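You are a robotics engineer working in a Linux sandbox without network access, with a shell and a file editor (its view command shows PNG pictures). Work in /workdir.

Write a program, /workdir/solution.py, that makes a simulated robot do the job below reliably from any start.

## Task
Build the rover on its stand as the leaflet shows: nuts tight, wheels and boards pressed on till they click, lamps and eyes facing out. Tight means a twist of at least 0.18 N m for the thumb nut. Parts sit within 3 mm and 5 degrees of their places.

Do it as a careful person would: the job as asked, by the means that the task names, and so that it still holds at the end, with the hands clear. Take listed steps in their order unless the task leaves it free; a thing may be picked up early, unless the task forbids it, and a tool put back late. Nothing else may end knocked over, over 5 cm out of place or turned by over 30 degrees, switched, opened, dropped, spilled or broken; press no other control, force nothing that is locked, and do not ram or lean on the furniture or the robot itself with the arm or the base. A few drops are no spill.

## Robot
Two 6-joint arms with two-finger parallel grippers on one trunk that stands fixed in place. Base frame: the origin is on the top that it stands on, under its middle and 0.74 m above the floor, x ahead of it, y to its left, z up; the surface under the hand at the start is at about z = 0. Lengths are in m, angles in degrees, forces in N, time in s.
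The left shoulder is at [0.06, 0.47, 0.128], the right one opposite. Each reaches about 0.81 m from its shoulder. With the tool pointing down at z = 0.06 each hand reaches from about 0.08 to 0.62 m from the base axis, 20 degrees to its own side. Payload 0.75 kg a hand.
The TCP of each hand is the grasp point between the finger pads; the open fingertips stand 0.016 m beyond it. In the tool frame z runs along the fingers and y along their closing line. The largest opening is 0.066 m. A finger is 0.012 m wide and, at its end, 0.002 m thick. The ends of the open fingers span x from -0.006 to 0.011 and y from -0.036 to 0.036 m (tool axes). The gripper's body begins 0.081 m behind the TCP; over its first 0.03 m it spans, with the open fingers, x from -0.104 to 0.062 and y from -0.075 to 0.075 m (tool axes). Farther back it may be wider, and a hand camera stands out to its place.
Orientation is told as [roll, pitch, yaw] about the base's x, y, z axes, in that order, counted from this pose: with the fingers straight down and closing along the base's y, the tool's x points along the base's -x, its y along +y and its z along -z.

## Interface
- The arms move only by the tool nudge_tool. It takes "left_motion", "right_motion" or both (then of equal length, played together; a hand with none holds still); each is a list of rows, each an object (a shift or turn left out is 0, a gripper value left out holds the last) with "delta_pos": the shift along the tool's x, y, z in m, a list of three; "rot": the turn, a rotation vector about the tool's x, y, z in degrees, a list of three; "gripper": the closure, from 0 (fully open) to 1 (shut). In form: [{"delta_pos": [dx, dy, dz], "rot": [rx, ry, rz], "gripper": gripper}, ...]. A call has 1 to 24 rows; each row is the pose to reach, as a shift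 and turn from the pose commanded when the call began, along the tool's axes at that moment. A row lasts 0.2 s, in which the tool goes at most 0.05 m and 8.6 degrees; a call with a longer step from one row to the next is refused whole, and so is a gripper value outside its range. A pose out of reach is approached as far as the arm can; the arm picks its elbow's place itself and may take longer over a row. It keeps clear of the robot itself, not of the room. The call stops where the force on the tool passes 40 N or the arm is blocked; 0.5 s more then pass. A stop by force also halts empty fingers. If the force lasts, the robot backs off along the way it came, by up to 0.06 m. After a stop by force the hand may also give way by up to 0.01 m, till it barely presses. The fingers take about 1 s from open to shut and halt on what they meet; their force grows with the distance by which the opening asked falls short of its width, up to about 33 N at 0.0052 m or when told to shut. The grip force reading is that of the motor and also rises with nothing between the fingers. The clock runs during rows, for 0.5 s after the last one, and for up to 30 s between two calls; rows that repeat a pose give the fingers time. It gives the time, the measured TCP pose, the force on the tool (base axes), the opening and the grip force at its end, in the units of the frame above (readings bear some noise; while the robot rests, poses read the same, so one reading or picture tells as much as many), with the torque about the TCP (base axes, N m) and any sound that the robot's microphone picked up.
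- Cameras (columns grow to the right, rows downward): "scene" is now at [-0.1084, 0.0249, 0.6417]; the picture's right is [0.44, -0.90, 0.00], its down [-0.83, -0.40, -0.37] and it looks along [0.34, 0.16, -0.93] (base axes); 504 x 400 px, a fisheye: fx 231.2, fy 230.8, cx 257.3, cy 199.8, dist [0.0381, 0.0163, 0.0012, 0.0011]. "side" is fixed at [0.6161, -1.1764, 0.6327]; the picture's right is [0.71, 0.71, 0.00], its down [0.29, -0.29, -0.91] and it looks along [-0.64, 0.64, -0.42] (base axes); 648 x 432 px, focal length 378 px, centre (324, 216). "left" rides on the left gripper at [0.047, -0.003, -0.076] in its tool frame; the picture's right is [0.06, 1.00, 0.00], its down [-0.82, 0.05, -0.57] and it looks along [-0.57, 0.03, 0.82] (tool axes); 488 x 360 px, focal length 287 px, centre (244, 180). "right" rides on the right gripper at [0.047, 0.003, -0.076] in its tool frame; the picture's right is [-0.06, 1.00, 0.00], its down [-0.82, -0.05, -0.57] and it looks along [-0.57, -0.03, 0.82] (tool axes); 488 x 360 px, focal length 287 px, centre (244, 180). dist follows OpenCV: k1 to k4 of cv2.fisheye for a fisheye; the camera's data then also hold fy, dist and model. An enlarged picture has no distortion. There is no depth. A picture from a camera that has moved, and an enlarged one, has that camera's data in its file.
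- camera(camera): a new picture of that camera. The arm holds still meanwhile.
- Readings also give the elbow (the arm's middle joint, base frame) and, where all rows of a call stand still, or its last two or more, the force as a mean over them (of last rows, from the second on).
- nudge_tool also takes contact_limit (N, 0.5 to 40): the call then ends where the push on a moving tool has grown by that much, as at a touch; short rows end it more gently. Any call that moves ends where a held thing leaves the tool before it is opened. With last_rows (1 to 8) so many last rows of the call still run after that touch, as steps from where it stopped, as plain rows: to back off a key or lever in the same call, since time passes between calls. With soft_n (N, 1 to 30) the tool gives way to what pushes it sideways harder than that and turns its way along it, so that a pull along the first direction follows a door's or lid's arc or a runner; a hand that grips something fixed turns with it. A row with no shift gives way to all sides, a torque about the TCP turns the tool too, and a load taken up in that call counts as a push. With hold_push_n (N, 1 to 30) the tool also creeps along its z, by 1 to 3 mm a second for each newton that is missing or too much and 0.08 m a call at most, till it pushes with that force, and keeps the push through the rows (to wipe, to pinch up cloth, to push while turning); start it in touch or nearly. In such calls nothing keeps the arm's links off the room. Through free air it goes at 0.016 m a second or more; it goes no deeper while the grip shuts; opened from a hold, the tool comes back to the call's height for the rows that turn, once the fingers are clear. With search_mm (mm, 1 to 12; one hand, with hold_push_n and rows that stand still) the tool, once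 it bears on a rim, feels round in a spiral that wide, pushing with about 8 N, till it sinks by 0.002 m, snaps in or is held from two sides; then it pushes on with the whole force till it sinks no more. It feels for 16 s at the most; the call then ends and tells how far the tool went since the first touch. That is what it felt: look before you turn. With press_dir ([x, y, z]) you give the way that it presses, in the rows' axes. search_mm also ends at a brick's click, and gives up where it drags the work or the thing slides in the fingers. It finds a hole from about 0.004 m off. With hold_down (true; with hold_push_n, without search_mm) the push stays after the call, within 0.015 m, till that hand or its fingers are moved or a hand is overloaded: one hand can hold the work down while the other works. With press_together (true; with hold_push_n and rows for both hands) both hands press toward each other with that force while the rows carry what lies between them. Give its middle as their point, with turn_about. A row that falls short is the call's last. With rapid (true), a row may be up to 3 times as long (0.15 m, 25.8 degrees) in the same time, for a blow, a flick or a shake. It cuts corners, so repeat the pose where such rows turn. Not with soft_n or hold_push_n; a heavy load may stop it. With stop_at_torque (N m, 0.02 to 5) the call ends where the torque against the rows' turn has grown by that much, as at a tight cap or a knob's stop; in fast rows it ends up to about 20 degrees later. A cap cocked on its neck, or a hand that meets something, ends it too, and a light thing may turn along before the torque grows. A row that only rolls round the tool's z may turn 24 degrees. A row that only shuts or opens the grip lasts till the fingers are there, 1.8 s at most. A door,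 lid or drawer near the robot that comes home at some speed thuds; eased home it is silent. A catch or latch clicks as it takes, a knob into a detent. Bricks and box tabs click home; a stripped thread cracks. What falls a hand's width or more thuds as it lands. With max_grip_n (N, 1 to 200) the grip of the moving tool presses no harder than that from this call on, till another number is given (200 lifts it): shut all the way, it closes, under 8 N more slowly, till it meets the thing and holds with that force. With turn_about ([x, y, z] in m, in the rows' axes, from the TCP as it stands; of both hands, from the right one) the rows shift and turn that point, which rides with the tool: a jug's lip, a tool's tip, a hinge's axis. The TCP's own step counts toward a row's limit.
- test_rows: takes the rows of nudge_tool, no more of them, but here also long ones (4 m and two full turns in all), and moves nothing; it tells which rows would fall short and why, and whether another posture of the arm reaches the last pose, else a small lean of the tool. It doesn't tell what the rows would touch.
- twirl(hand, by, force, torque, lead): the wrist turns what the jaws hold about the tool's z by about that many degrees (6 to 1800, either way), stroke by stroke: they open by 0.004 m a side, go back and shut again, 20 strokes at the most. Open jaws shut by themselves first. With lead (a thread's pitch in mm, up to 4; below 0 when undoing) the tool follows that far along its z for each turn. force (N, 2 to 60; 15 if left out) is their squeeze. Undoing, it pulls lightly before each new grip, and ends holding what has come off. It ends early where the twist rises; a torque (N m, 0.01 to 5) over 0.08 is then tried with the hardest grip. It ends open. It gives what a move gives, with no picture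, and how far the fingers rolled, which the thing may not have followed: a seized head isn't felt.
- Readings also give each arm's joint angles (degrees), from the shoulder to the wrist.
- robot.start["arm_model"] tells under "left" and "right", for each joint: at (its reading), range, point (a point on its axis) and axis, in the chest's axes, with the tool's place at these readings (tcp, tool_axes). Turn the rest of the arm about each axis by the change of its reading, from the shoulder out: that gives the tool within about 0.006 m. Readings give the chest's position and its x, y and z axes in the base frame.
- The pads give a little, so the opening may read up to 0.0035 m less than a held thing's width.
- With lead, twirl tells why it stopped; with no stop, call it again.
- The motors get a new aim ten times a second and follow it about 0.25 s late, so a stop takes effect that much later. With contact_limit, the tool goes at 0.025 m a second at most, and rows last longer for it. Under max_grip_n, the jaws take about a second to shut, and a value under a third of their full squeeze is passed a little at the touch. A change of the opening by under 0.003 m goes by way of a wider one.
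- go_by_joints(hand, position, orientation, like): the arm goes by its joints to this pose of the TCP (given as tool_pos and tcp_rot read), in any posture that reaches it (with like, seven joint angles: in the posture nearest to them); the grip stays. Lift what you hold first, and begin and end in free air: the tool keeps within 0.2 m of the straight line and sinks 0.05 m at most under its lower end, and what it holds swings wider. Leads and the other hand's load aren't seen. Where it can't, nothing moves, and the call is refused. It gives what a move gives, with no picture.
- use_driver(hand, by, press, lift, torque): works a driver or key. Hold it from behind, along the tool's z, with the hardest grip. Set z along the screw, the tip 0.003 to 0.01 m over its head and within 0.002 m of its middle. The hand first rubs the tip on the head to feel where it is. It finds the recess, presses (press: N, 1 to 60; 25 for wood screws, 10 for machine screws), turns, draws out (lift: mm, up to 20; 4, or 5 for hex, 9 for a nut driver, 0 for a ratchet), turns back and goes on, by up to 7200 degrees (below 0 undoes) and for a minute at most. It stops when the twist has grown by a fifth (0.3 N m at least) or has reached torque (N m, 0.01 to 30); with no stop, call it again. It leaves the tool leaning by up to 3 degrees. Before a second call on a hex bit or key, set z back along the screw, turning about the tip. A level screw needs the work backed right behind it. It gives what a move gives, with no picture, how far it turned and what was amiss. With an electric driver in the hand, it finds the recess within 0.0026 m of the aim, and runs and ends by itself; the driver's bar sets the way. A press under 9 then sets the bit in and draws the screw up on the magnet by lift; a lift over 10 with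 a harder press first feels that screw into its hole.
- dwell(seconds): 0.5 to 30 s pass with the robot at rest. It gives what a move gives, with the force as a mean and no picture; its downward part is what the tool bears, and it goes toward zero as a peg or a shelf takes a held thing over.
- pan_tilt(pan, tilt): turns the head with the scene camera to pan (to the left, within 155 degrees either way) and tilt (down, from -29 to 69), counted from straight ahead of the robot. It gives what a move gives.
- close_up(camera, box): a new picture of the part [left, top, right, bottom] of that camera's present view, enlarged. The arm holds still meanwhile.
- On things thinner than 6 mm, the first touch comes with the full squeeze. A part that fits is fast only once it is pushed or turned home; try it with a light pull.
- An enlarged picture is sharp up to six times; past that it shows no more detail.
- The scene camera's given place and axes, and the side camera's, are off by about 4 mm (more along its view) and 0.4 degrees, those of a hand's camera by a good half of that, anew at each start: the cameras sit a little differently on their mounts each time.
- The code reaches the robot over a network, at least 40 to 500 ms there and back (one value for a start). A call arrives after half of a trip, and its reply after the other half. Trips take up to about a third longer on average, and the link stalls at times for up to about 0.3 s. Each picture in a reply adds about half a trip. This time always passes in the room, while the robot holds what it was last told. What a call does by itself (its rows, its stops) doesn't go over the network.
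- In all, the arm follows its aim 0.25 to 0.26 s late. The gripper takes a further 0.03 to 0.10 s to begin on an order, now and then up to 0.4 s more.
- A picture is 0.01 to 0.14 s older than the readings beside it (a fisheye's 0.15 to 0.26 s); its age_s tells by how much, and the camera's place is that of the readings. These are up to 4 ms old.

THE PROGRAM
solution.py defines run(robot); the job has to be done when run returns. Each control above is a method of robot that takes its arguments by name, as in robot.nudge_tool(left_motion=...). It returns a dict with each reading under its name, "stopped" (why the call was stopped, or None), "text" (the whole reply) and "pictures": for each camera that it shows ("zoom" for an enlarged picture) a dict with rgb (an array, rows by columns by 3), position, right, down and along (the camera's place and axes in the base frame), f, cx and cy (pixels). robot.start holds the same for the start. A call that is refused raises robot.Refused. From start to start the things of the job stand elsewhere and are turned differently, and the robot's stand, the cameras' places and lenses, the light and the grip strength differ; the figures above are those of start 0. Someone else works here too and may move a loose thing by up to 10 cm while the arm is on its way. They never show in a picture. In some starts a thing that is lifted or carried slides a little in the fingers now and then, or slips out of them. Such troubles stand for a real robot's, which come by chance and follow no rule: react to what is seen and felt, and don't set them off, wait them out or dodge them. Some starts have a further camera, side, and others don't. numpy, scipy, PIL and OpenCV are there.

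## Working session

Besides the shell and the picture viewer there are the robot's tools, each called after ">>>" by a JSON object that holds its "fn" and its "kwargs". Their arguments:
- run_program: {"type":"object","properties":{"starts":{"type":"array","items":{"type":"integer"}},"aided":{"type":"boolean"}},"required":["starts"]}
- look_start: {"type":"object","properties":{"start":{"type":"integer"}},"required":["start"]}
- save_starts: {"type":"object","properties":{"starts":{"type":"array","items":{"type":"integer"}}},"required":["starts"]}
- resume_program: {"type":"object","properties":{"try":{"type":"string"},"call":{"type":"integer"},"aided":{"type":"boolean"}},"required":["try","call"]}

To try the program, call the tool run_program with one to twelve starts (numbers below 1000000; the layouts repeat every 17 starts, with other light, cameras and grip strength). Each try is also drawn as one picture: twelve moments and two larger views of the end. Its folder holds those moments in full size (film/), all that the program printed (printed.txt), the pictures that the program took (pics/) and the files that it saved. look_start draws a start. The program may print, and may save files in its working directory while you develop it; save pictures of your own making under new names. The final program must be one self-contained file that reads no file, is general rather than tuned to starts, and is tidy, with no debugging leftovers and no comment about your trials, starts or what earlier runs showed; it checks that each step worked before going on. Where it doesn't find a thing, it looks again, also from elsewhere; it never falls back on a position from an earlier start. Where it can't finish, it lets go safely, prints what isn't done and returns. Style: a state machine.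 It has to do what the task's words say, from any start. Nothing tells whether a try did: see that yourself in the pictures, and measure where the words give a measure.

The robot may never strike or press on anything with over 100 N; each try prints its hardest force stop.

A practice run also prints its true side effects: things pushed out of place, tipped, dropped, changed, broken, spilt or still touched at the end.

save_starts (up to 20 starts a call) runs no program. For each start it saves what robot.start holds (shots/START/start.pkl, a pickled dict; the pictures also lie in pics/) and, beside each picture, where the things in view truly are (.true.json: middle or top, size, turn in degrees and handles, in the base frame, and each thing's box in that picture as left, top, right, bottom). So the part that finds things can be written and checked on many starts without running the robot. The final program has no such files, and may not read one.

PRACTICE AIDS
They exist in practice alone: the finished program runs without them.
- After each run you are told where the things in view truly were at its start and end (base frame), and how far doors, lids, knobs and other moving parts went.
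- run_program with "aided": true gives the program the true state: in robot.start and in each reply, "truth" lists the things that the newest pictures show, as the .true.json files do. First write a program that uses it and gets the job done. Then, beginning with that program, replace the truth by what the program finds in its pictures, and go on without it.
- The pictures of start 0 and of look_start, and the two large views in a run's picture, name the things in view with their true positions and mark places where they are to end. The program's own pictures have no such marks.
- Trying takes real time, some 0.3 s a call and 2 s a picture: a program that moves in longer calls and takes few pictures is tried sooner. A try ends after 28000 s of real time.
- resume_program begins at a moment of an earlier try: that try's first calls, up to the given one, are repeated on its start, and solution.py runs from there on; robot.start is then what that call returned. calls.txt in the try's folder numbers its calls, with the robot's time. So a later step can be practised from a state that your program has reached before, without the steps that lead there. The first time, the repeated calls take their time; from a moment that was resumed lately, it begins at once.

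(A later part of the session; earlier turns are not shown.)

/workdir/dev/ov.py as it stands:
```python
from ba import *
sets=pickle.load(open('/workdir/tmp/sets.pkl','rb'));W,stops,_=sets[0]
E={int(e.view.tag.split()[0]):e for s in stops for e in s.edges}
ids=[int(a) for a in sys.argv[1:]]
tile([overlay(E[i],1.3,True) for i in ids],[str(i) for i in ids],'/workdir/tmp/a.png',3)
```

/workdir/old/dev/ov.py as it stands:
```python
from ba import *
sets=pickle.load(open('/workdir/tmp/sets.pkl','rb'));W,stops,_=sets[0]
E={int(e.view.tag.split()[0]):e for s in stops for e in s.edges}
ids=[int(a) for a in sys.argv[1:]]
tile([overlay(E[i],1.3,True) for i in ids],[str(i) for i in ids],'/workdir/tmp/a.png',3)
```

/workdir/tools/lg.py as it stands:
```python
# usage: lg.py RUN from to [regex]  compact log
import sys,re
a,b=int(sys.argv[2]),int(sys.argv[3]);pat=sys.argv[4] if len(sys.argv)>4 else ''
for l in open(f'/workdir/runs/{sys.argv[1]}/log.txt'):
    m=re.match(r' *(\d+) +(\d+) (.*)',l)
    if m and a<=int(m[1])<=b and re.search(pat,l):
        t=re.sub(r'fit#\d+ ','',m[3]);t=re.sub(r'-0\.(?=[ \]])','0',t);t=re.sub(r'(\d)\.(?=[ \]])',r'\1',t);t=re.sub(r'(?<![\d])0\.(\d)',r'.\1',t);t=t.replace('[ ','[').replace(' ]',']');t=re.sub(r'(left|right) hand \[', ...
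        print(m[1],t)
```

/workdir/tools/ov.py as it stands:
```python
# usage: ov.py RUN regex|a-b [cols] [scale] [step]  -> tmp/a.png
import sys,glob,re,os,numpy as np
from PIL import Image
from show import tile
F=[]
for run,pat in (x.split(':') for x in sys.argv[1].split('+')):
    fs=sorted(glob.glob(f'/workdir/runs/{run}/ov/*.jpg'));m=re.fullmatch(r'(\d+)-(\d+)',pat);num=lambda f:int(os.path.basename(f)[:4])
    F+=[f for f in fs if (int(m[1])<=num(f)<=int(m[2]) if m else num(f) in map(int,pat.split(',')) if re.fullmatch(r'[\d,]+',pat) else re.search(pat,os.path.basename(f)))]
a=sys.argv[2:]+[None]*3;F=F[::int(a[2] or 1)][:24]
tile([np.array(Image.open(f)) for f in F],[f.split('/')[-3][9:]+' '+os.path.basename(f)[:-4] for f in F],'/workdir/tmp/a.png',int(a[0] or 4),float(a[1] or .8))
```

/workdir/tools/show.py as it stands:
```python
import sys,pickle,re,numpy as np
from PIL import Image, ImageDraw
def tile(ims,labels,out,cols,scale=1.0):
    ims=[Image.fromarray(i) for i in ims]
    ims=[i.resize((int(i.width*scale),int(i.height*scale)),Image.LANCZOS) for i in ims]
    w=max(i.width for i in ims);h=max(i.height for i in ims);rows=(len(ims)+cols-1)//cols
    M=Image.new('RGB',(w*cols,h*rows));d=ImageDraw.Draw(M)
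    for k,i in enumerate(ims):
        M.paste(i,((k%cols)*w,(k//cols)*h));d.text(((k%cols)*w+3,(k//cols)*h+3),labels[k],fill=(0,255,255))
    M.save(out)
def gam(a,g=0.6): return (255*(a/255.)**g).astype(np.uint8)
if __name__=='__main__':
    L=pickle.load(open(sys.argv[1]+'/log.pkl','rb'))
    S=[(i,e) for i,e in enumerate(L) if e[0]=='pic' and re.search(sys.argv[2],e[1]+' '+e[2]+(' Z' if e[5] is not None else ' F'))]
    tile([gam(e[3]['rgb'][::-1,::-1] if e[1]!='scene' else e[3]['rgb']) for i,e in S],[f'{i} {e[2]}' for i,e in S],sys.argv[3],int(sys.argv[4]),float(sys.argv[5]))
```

>>> {"fn": "run_program", "kwargs": {"starts": [3,4,5,6,7,8], "aided": true}}

```text
start 3: the program ran to its end; ended at 357 s after 286 calls; force stops 0; side effects: kit wheel1 is still touched; picture: runs/017_start3/film.png
truly, at the start (base frame, m): build stand middle [0.153, -0.048, 0.02], turned -97.0 degrees; rover chassis middle [0.193, 0.282, 0.04], turned -91.0 degrees; battery pack middle [0.051, 0.301, 0.019], turned -91.0 degrees; rover deck middle [0.19, 0.179, 0.019], turned -91.0 degrees; range finder middle [0.061, -0.33, 0.018], turned -93.0 degrees; drive motor middle [0.223, -0.286, 0.015], turned -3.0 degrees; deck spacer middle [0.025, 0.224, 0.021], turned -91.0 degrees; light bar middle [0.02, -0.227, 0.013], turned 177.0 degrees; drive motor middle [0.226, -0.225, 0.015], turned -3.0 degrees; deck spacer middle [0.024, 0.172, 0.021], turned -91.0 degrees; light bar middle [0.014, -0.317, 0.013], turned 177.0 degrees; drive wheel middle [0.128, -0.35, 0.034], turned -3.0 degrees; drive wheel middle [0.218, -0.356, 0.034], turned -3.0 degrees; thumb nut middle [0.073, 0.223, 0.011], turned -91.0 degrees; thumb nut middle [0.072, 0.171,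 0.011], turned -91.0 degrees; computer module middle [0.139, -0.21, 0.012], turned -93.0 degrees
truly, at the end (base frame, m): build stand middle [0.155, -0.019, 0.02], turned -107.0 degrees; rover chassis middle [0.159, -0.02, 0.049], turned -107.0 degrees; battery pack middle [0.051, 0.301, 0.019], turned -91.0 degrees; rover deck middle [0.19, 0.179, 0.019], turned -91.0 degrees; range finder middle [0.061, -0.33, 0.018], turned -93.0 degrees; drive motor middle [0.175, 0.013, 0.045], turned -17.0 degrees; deck spacer middle [0.025, 0.224, 0.021], turned -91.0 degrees; light bar middle [0.019, -0.227, 0.013], turned 177.0 degrees; drive motor middle [0.154, -0.056, 0.046], turned -17.0 degrees; deck spacer middle [0.024, 0.172, 0.021], turned -91.0 degrees; light bar middle [0.014, -0.317, 0.013], turned 177.0 degrees; drive wheel middle [0.128, -0.35, 0.034], turned -3.0 degrees; drive wheel middle [0.13, -0.066, 0.038], turned -17.0 degrees; thumb nut middle [0.073, 0.223, 0.011], turned -91.0 degrees; thumb nut middle [0.072, 0.171, 0.011], turned -91.0 degrees; computer module middle [0.138, -0.21, 0.012], turned -93.0 degrees
FAILED press right wheel Trouble('it does not click')
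real 603 left 15

start 4: the program ran to its end; ended at 245 s after 210 calls; force stops 0; side effects: kit wheel0 is still touched; picture: runs/017_start4/film.png
truly, at the start (base frame, m): build stand middle [0.157, -0.038, 0.02], turned -59.0 degrees; rover chassis middle [0.168, 0.292, 0.04], turned -85.0 degrees; battery pack middle [0.024, 0.296, 0.019], turned -85.0 degrees; rover deck middle [0.176, 0.19, 0.019], turned -85.0 degrees; range finder middle [0.068, -0.327, 0.018], turned -84.0 degrees; drive motor middle [0.221, -0.26, 0.015], turned 6.0 degrees; deck spacer middle [0.007, 0.216, 0.021], turned -85.0 degrees; light bar middle [0.012, -0.232, 0.013], turned -174.0 degrees; drive motor middle [0.215, -0.198, 0.015], turned 6.0 degrees; deck spacer middle [0.012, 0.164, 0.021], turned -85.0 degrees; light bar middle [0.02, -0.322, 0.013], turned -174.0 degrees; drive wheel middle [0.138, -0.337, 0.034], turned 6.0 degrees; drive wheel middle [0.227, -0.329, 0.034], turned 6.0 degrees; thumb nut middle [0.055, 0.221, 0.011], turned -85.0 degrees; thumb nut middle [0.059, 0.169, 0.011], turned -85.0 degrees; computer module middle [0.127, -0.197, 0.012], turned -84.0 degrees
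truly, at the end (base frame, m): build stand middle [0.157, -0.038, 0.02], turned -59.0 degrees; rover chassis middle [0.16, -0.037, 0.049], turned -59.0 degrees; battery pack middle [0.024, 0.296, 0.019], turned -85.0 degrees; rover deck middle [0.176, 0.19, 0.019], turned -85.0 degrees; range finder middle [0.068, -0.328, 0.018], turned -85.0 degrees; drive motor middle [0.146, -0.003, 0.045], turned 31.0 degrees; deck spacer middle [0.007, 0.216, 0.021], turned -85.0 degrees; light bar middle [0.011, -0.232, 0.013], turned -175.0 degrees; drive motor middle [0.184, -0.064, 0.045], turned 31.0 degrees; deck spacer middle [0.012, 0.164, 0.021], turned -85.0 degrees; light bar middle [0.02, -0.322, 0.013], turned -175.0 degrees; drive wheel middle [0.118, 0.0, 0.037], turned 31.0 degrees; thumb nut middle [0.055, 0.221, 0.011], turned -85.0 degrees; thumb nut middle [0.059, 0.169, 0.011], turned -85.0 degrees; computer module middle [0.127, -0.198, 0.012], turned -85.0 degrees; driver shield middle [0.133, -0.264, 0.012], turned -85.0 degrees
FAILED press left wheel PartLost('it is not seen in the fingers')
real 388 left 14

start 5: the program ran to its end; ended at 790 s after 629 calls; force stops 0; side effects: none; picture: runs/017_start5/film.png
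truly, at the start (base frame, m): build stand middle [0.199, 0.023, 0.02], turned -101.0 degrees; rover chassis middle [0.168, 0.283, 0.04], turned -91.0 degrees; battery pack middle [0.025, 0.304, 0.019], turned -91.0 degrees; rover deck middle [0.164, 0.18, 0.019], turned -91.0 degrees; range finder middle [0.078, -0.324, 0.018], turned -89.0 degrees; drive motor middle [0.235, -0.268, 0.015], turned 1.0 degrees; deck spacer middle [-0.001, 0.226, 0.021], turned -91.0 degrees; light bar middle [0.028, -0.225, 0.013], turned -179.0 degrees; drive motor middle [0.234, -0.206, 0.015], turned 1.0 degrees; deck spacer middle [-0.002, 0.174, 0.021], turned -91.0 degrees; light bar middle [0.03, -0.315, 0.013], turned -179.0 degrees; drive wheel middle [0.146, -0.339, 0.034], turned 1.0 degrees; drive wheel middle [0.236, -0.338, 0.034], turned 1.0 degrees; thumb nut middle [0.047, 0.225, 0.011], turned -91.0 degrees; thumb nut middle [0.046, 0.173, 0.011], turned -91.0 degrees; computer module middle [0.145, -0.198, 0.012], turned -89.0 degrees
truly, at the end (base frame, m): build stand middle [0.196, 0.015, 0.02], turned -98.0 degrees; rover chassis middle [0.199, 0.014, 0.049], turned -98.0 degrees; battery pack middle [0.196, 0.015, 0.049], turned 82.0 degrees; rover deck middle [0.189, 0.016, 0.073], turned -98.0 degrees; range finder middle [0.077, -0.324, 0.018], turned -89.0 degrees; drive motor middle [0.21, 0.049, 0.045], turned -7.0 degrees; deck spacer middle [0.143, 0.022, 0.051], turned -97.0 degrees; light bar middle [0.028, -0.225, 0.013], turned -179.0 degrees; drive motor middle [0.2, -0.023, 0.045], turned -8.0 degrees; deck spacer middle [0.249, 0.007, 0.051], turned -97.0 degrees; light bar middle [0.03, -0.315, 0.013], turned -179.0 degrees; drive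 wheel middle [0.191, 0.069, 0.045], turned -7.0 degrees; drive wheel middle [0.177, -0.037, 0.045], turned -8.0 degrees; thumb nut middle [0.142, 0.022, 0.079], turned -123.0 degrees; thumb nut middle [0.249, 0.007, 0.079], turned -122.0 degrees; computer module middle [0.196, 0.015, 0.08], turned -98.0 degrees
FAILED approach purple board SiteLost('the hand does not see what it should')
real 1414 left 5

start 6: the program ran to its end; ended at 732 s after 618 calls; force stops 0; side effects: kit driver is still touched; picture: runs/017_start6/film.png
truly, at the start (base frame, m): build stand middle [0.159, 0.02, 0.02], turned -71.0 degrees; rover chassis middle [0.193, 0.276, 0.04], turned -88.0 degrees; battery pack middle [0.049, 0.287, 0.019], turned -88.0 degrees; rover deck middle [0.195, 0.173, 0.019], turned -88.0 degrees; range finder middle [0.057, -0.309, 0.018], turned -99.0 degrees; drive motor middle [0.222, -0.283, 0.015], turned -9.0 degrees; deck spacer middle [0.028, 0.209, 0.021], turned -88.0 degrees; light bar middle [0.026, -0.202, 0.013], turned 171.0 degrees; drive motor middle [0.232, -0.222, 0.015], turned -9.0 degrees; deck spacer middle [0.03, 0.157, 0.021], turned -88.0 degrees; light bar middle [0.011, -0.291, 0.013], turned 171.0 degrees; drive wheel middle [0.121, -0.336, 0.034], turned -9.0 degrees; drive wheel middle [0.209, -0.352, 0.034], turned -9.0 degrees; thumb nut middle [0.076, 0.21, 0.011], turned -88.0 degrees; thumb nut middle [0.078, 0.159, 0.011], turned -88.0 degrees; computer module middle [0.146, -0.198, 0.012], turned -99.0 degrees
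truly, at the end (base frame, m): build stand middle [0.159, 0.02, 0.02], turned -71.0 degrees; rover chassis middle [0.162, 0.022, 0.049], turned -71.0 degrees; battery pack middle [0.159, 0.02, 0.049], turned -71.0 degrees; rover deck middle [0.152, 0.019, 0.073], turned -71.0 degrees; range finder middle [0.057, -0.309, 0.018], turned -99.0 degrees; drive motor middle [0.156, 0.058, 0.045], turned 18.0 degrees; deck spacer middle [0.108, 0.004, 0.051], turned -70.0 degrees; light bar middle [0.026, -0.203, 0.013], turned 171.0 degrees; drive motor middle [0.179, -0.01, 0.045], turned 19.0 degrees; deck spacer middle [0.21, 0.039, 0.051], turned -72.0 degrees; light bar middle [0.011, -0.291, 0.013], turned 171.0 degrees; drive wheel middle [0.131, 0.067, 0.045], turned 18.0 degrees; drive wheel middle [0.165, -0.033, 0.045], turned 19.0 degrees; thumb nut middle [0.108, 0.004, 0.079], turned -84.0 degrees; thumb nut middle [0.21, 0.038, 0.079], turned -105.0 degrees; computer module middle [0.159, 0.022, 0.08], turned -71.0 degrees
FAILED press green board Trouble('it does not click')
real 1390 left 6

start 7: the program ran to its end; ended at 452 s after 389 calls; force stops 0; side effects: none; picture: runs/017_start7/film.png
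truly, at the start (base frame, m): build stand middle [0.188, -0.049, 0.02], turned -98.0 degrees; rover chassis middle [0.173, 0.282, 0.04], turned -92.0 degrees; battery pack middle [0.031, 0.304, 0.019], turned -92.0 degrees; rover deck middle [0.168, 0.179, 0.019], turned -92.0 degrees; range finder middle [0.087, -0.326, 0.018], turned -89.0 degrees; drive motor middle [0.244, -0.27, 0.015], turned 1.0 degrees; deck spacer middle [0.004, 0.227, 0.021], turned -92.0 degrees; light bar middle [0.037, -0.228, 0.013], turned -179.0 degrees; drive motor middle [0.243, -0.208, 0.015], turned 1.0 degrees; deck spacer middle [0.002, 0.175, 0.021], turned -92.0 degrees; light bar middle [0.039, -0.318, 0.013], turned -179.0 degrees; drive wheel middle [0.155, -0.341, 0.034], turned 1.0 degrees; drive wheel middle [0.245, -0.34, 0.034], turned 1.0 degrees; thumb nut middle [0.052, 0.225, 0.011], turned -92.0 degrees; thumb nut middle [0.05, 0.173, 0.011], turned -92.0 degrees; computer module middle [0.155, -0.201, 0.012], turned -89.0 degrees
truly, at the end (base frame, m): build stand middle [0.188, -0.05, 0.02], turned -98.0 degrees; rover chassis middle [0.19, -0.005, 0.043], turned -162.0 degrees; battery pack middle [0.189, -0.002, 0.043], turned 18.0 degrees; rover deck middle [0.189, 0.013, 0.063], turned -162.0 degrees; range finder middle [0.087, -0.327, 0.018], turned -89.0 degrees; drive motor middle [0.227, 0.0, 0.038], turned -69.0 degrees; deck spacer middle [0.17, 0.047, 0.028], turned -162.0 degrees; light bar middle [0.037, -0.228, 0.013], turned -179.0 degrees; drive motor middle [0.158, -0.022, 0.05], turned -68.0 degrees; deck spacer middle [0.208, -0.049, 0.061], turned -162.0 degrees; light bar middle [0.039, -0.318, 0.013], turned -179.0 degrees;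 drive wheel middle [0.235, 0.025, 0.031], turned -68.0 degrees; drive wheel middle [0.135, -0.008, 0.048], turned -67.0 degrees; thumb nut middle [0.052, 0.226, 0.011], turned -92.0 degrees; thumb nut middle [0.21, -0.038, 0.091], turned -99.0 degrees; computer module middle [0.154, -0.202, 0.012], turned -89.0 degrees
FAILED inspect rear nut SiteLost('the hand does not see what it should')
real 762 left 9

start 8: the program ran to its end; ended at 898 s after 605 calls; force stops 0; side effects: kit driver is still touched; picture: runs/017_start8/film.png
truly, at the start (base frame, m): build stand middle [0.196, 0.0, 0.02], turned -75.0 degrees; rover chassis middle [0.195, 0.277, 0.04], turned -95.0 degrees; battery pack middle [0.054, 0.307, 0.019], turned -95.0 degrees; rover deck middle [0.184, 0.174, 0.019], turned -95.0 degrees; range finder middle [0.079, -0.333, 0.018], turned -93.0 degrees; drive motor middle [0.24, -0.288, 0.015], turned -3.0 degrees; deck spacer middle [0.023, 0.232, 0.021], turned -95.0 degrees; light bar middle [0.036, -0.23, 0.013], turned 177.0 degrees; drive motor middle [0.243, -0.226, 0.015], turned -3.0 degrees; deck spacer middle [0.018, 0.18, 0.021], turned -95.0 degrees; light bar middle [0.032, -0.32, 0.013], turned 177.0 degrees; drive wheel middle [0.146, -0.353, 0.034], turned -3.0 degrees; drive wheel middle [0.236, -0.358, 0.034], turned -3.0 degrees; thumb nut middle [0.071, 0.227, 0.011], turned -95.0 degrees; thumb nut middle [0.066, 0.175, 0.011], turned -95.0 degrees; computer module middle [0.155, -0.212, 0.012], turned -93.0 degrees
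truly, at the end (base frame, m): build stand middle [0.195, -0.001, 0.02], turned -74.0 degrees; rover chassis middle [0.199, 0.001, 0.049], turned -74.0 degrees; battery pack middle [0.196, -0.001, 0.049], turned -74.0 degrees; rover deck middle [0.189, -0.002, 0.073], turned -74.0 degrees; range finder middle [0.079, -0.333, 0.018], turned -93.0 degrees; drive motor middle [0.195, 0.038, 0.045], turned 16.0 degrees; deck spacer middle [0.144, -0.014, 0.051], turned -73.0 degrees; light bar middle [0.036, -0.231, 0.013], turned 177.0 degrees; drive motor middle [0.215, -0.032, 0.045], turned 16.0 degrees; deck spacer middle [0.247, 0.014, 0.051], turned -74.0 degrees; light bar middle [0.032, -0.32, 0.013], turned 177.0 degrees; drive wheel middle [0.17, 0.048, 0.045], turned 16.0 degrees; drive wheel middle [0.199, -0.054, 0.045], turned 16.0 degrees; thumb nut middle [0.144, -0.015, 0.079], turned -100.0 degrees; thumb nut middle [0.248, 0.014, 0.079], turned -102.0 degrees; computer module middle [0.196, 0.001, 0.08], turned -74.0 degrees
FAILED press green board Trouble('it does not click')
real 1604 left 6
```

```bash
cd /workdir && cat > tools/st.sh <<'E'
# usage: st.sh RUN 'state part' ncalls [grep -v pattern]
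n=$(grep -m1 "== $2" /workdir/runs/$1/log.txt | awk '{print $1}')
python3 /workdir/tools/lg.py $1 $n $((n+$3)) | grep -v -E "${4:-XXXX}" | sed -E 's/([a-z]) \[[^]]*\] m /\1 m /' | cut -c1-${5:-125}
E
sh tools/st.sh 017_start3 'insert right wheel' 26; sh tools/st.sh 017_start4 'insert left wheel' 22
```

```text
136 H[.6 1.3 -1.2 -.1 .1 0] m .84/327 
136 right wheel m .74/253 | seat [-.8 -12.3 28.4 1 -.2 0] hold [-1.2 -.1 -.1 0 -1.4 0]
136 == insert right wheel 
137 mv z39 [-.5 .7 .8 -.2 -.1 0] F [0 0 3]
139 H[.6 -.1 -.1 .2 0 .3] m .77/341 
139 right wheel m .68/258 | seat [-.5 -12.3 1 -.3 0 .3] hold [-1.2 -.2 0 0 -1.1 .1]
140 mv z39 [-.3 .2 -.5 .1 .3 .1] F [-1 -7 0]
141 mv z39 [-9.1 -.1 -2.2 0 1.7 -.1] F [-4 -22 6]
143 H[-1.1 0 .2 0 0 .2] m .81/317 
143 right wheel m .66/264 | seat [.1 -8 -1.9 -1.3 0 0] hold [-1.1 -.2 0 0 -1.5 .2]
144 mv z39 [.7 .2 -1.2 -.1 0 0] F [2 10 -2]
146 H[.1 -.3 -.2 0 0 .2] m .75/343 
146 right wheel m .69/252 | seat [-.1 -11.6 -1.2 0 -.1 .1] hold [-1.1 -.2 0 0 -1.5 .2]
147 mv z39 [-.3 0 .4 .1 -.1 -.1] F [-2 -7 -1]
148 mv z39 [-9.5 -.4 -2.5 .2 1.9 -.1] F [-4 -20 6]
150 H[.4 0 -.2 0 0 .2] m .78/316 
150 right wheel m .47/261 | seat [.3 -6.8 -2.2 -1 .2 -.1] hold [-.3 -.1 .2 0 -2.4 .1]
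151 >> nudge_tool the right tool went since the first touch: [.0031, .0094, -.0028] | stopped in row 3 (right hand): it sank 
153 H[1.3 1.3 .3 .1 0 -.9] m .25/358 
153 !! trouble SiteLost the hand does not see what it should
153 == retreat right wheel 
154 mv z39 [-1.4 -.2 -.5 -.1 .3 .2] F [2 9 -2]
155 mv z190 [-.8 -1.1 -.6 0 -.1 .1] F [7 2 2]
159 refind stand [159.7 -35.5 0] -8.4 m .91/435
159 == bring right wheel 
160 mv z69 [.8 -.8 -2.1 0 .2 0] F [1 0 3]
162 H[-.7 .1 1.5 -.4 .2 -.7] m .82/323 
162 right wheel m .40/241 | seat [.4 -10.4 28.9 -1.4 -.2 -1.2] hold [1.3 .4 .2 0 -1.3 -.5]
162 == insert right wheel 
172 H[-1.3 1 .4 -.8 -.7 -.1] m .70/289 
172 left wheel m .94/230 | seat [-1.1 -11 29.9 -.6 .3 0] hold [.3 0 .1 0 .1 0]
172 == insert left wheel 
173 mv z39 [-1 -.2 -2.7 .1 -.1 .2] F [0 1 4]
175 H[.2 -.3 -.7 -.4 0 0] m .70/257 
175 left wheel m .71/222 | seat [-1 -10.3 -3.7 -1.5 .1 .4] hold [-.7 -.7 -.4 0 -1.3 .3]
176 mv z40 [-1.2 .3 -2.3 .2 .1 .3] F [-1 -12 -1]
177 mv z40 [-.3 -.2 -.9 .1 .1 -.2] F [1 5 0]
178 mv z40 [0 -.2 -.5 0 .1 0] F [1 6 -3]
179 mv z40 [6.6 1.8 2.4 -.5 -.7 .5] F [1 19 -2]
181 H[.1 -.8 -1.2 0 -.2 0] m .51/233 
181 left wheel m .71/221 | seat [1.3 -4.9 1.6 -.8 .5 .5] hold [-.7 -.6 -.4 0 -1.3 .3]
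182 mv z40 [-1 .6 -.2 -.1 .2 0] F [-2 -11 -2]
184 H[-.1 -.2 .4 .1 -.3 0] m .40/304 
184 !! trouble SiteLost the hand does not see what it should
184 == retreat left wheel 
186 mv z190 [-1 1.7 1.2 .2 -.2 .2] F [7 2 1]
190 refind stand [150.1 -37.1 0] 31.1 m .83/506
190 == bring left wheel 
191 mv z70 [1.3 .2 -1 .2 0 .2] F [1 2 4]
193 H[1.3 0 -1.1 0 1.4 -.1] m .71/243 
193 left wheel m .43/233 | seat [.6 -13.9 28.5 3.1 -.2 -.4] hold [-1.7 0 -.1 0 1.1 .1]
193 == insert left wheel 
194 mv z39 [.3 -.7 -.4 0 .3 .2] F [2 13 -2]
```

```bash
cd /workdir && sh tools/st.sh 017_start3 'take right wheel' 12;  python3 tools/ov.py '017_start3:133,136,139,143+017_start4:172,175,181,184' 4 1
```

```text
125 H[.5 1.4 -.1 .1 .3 0] m .85/475 
125 right wheel m .94/239 
125 == take right wheel 
126 mv z53 [.3 -.9 1.2 -.1 -.1 -.3] F [0 1 4]
127 H[.1 0 -.1 0 .1 0] m .83/280 
127 right wheel m .95/114 
128 mv z28 [-.9 1 .3 0 .1 .3] F [1 1 5]
129 mv z28 [-.6 .7 -.2 .1 .2 .1] F [-4 -2 0]
130 grip 0 -> 58.5 33.3 went [.3 -.3 0 0 0 -.2]
131 mv z43 [.4 -1 -1.4 -.1 -.2 0] F [2 0 -6]
133 H[-.2 -.7 .2 .2 -.1 0] m .69/163 
133 right wheel m .97/274 hold [.1 -.1 .1 0 -.2 0]
133 == bring right wheel 
134 mv z69 [.9 -.5 -.3 -.1 0 -.1] F [0 0 4]
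136 H[.6 1.3 -1.2 -.1 .1 0] m .84/327 
136 right wheel m .74/253 | seat [-.8 -12.3 28.4 1 -.2 0] hold [-1.2 -.1 -.1 0 -1.4 0]
136 == insert right wheel 
137 mv z39 [-.5 .7 .8 -.2 -.1 0] F [0 0 3]
```

View /workdir/tmp/a.png

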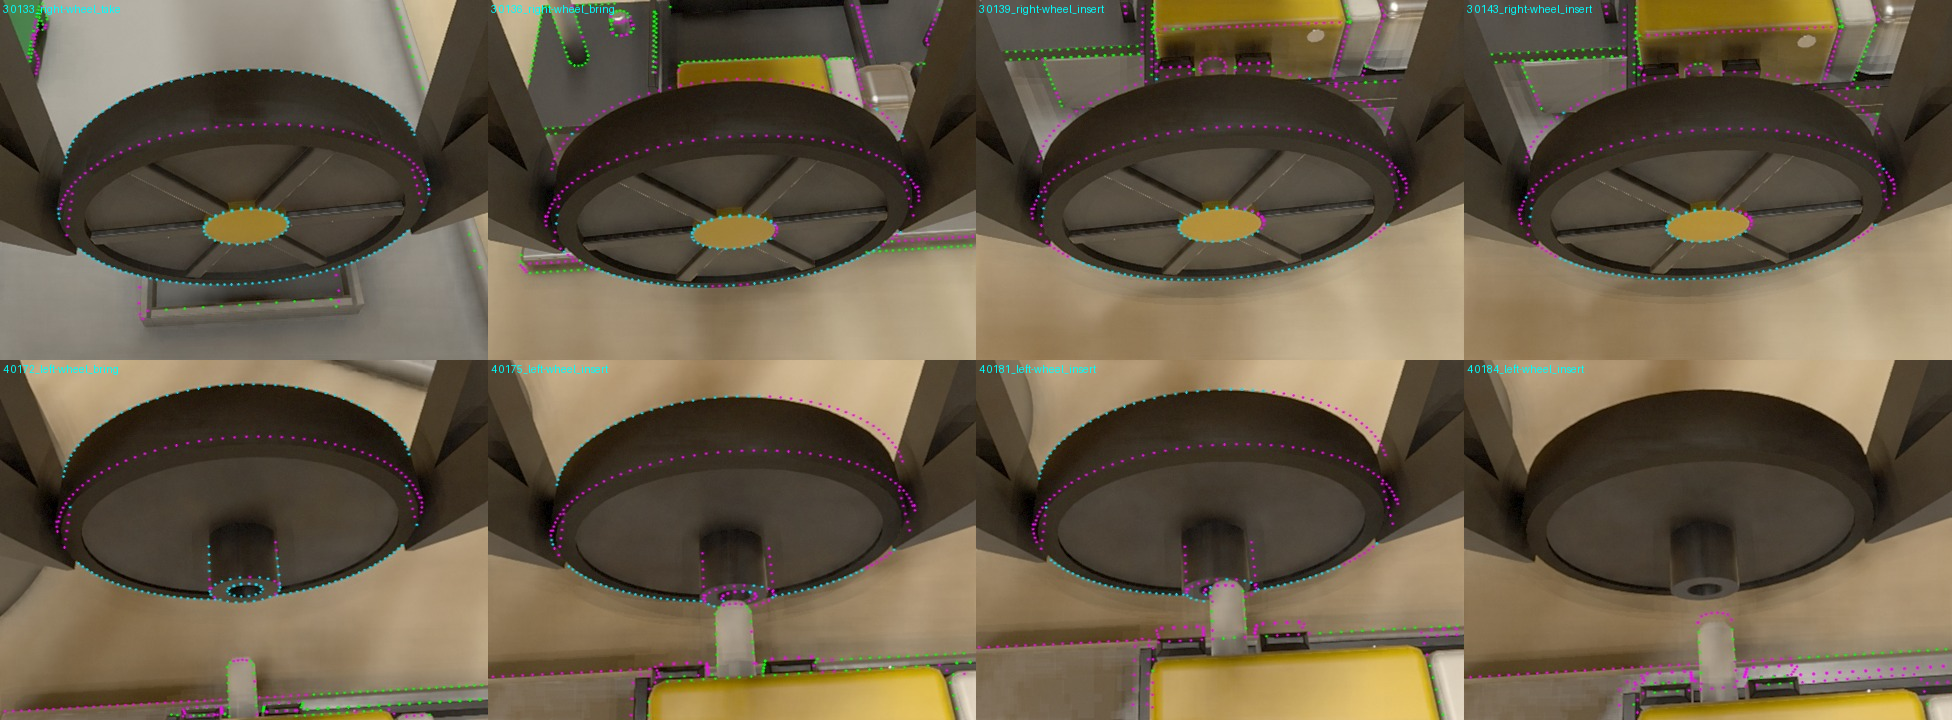

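```bash
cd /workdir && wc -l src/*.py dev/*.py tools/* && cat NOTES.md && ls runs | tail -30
```

```text
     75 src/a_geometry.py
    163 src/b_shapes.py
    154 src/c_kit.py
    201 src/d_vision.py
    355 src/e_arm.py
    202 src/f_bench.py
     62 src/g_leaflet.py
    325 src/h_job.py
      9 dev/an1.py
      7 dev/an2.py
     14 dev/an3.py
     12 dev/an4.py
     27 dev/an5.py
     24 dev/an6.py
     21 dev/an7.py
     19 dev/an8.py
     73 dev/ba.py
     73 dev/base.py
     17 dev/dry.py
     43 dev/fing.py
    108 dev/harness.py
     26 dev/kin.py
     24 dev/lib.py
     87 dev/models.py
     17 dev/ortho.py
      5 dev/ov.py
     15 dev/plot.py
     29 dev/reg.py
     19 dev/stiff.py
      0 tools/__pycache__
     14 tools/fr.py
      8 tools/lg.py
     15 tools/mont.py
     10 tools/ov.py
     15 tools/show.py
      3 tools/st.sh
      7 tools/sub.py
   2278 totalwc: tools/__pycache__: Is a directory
```

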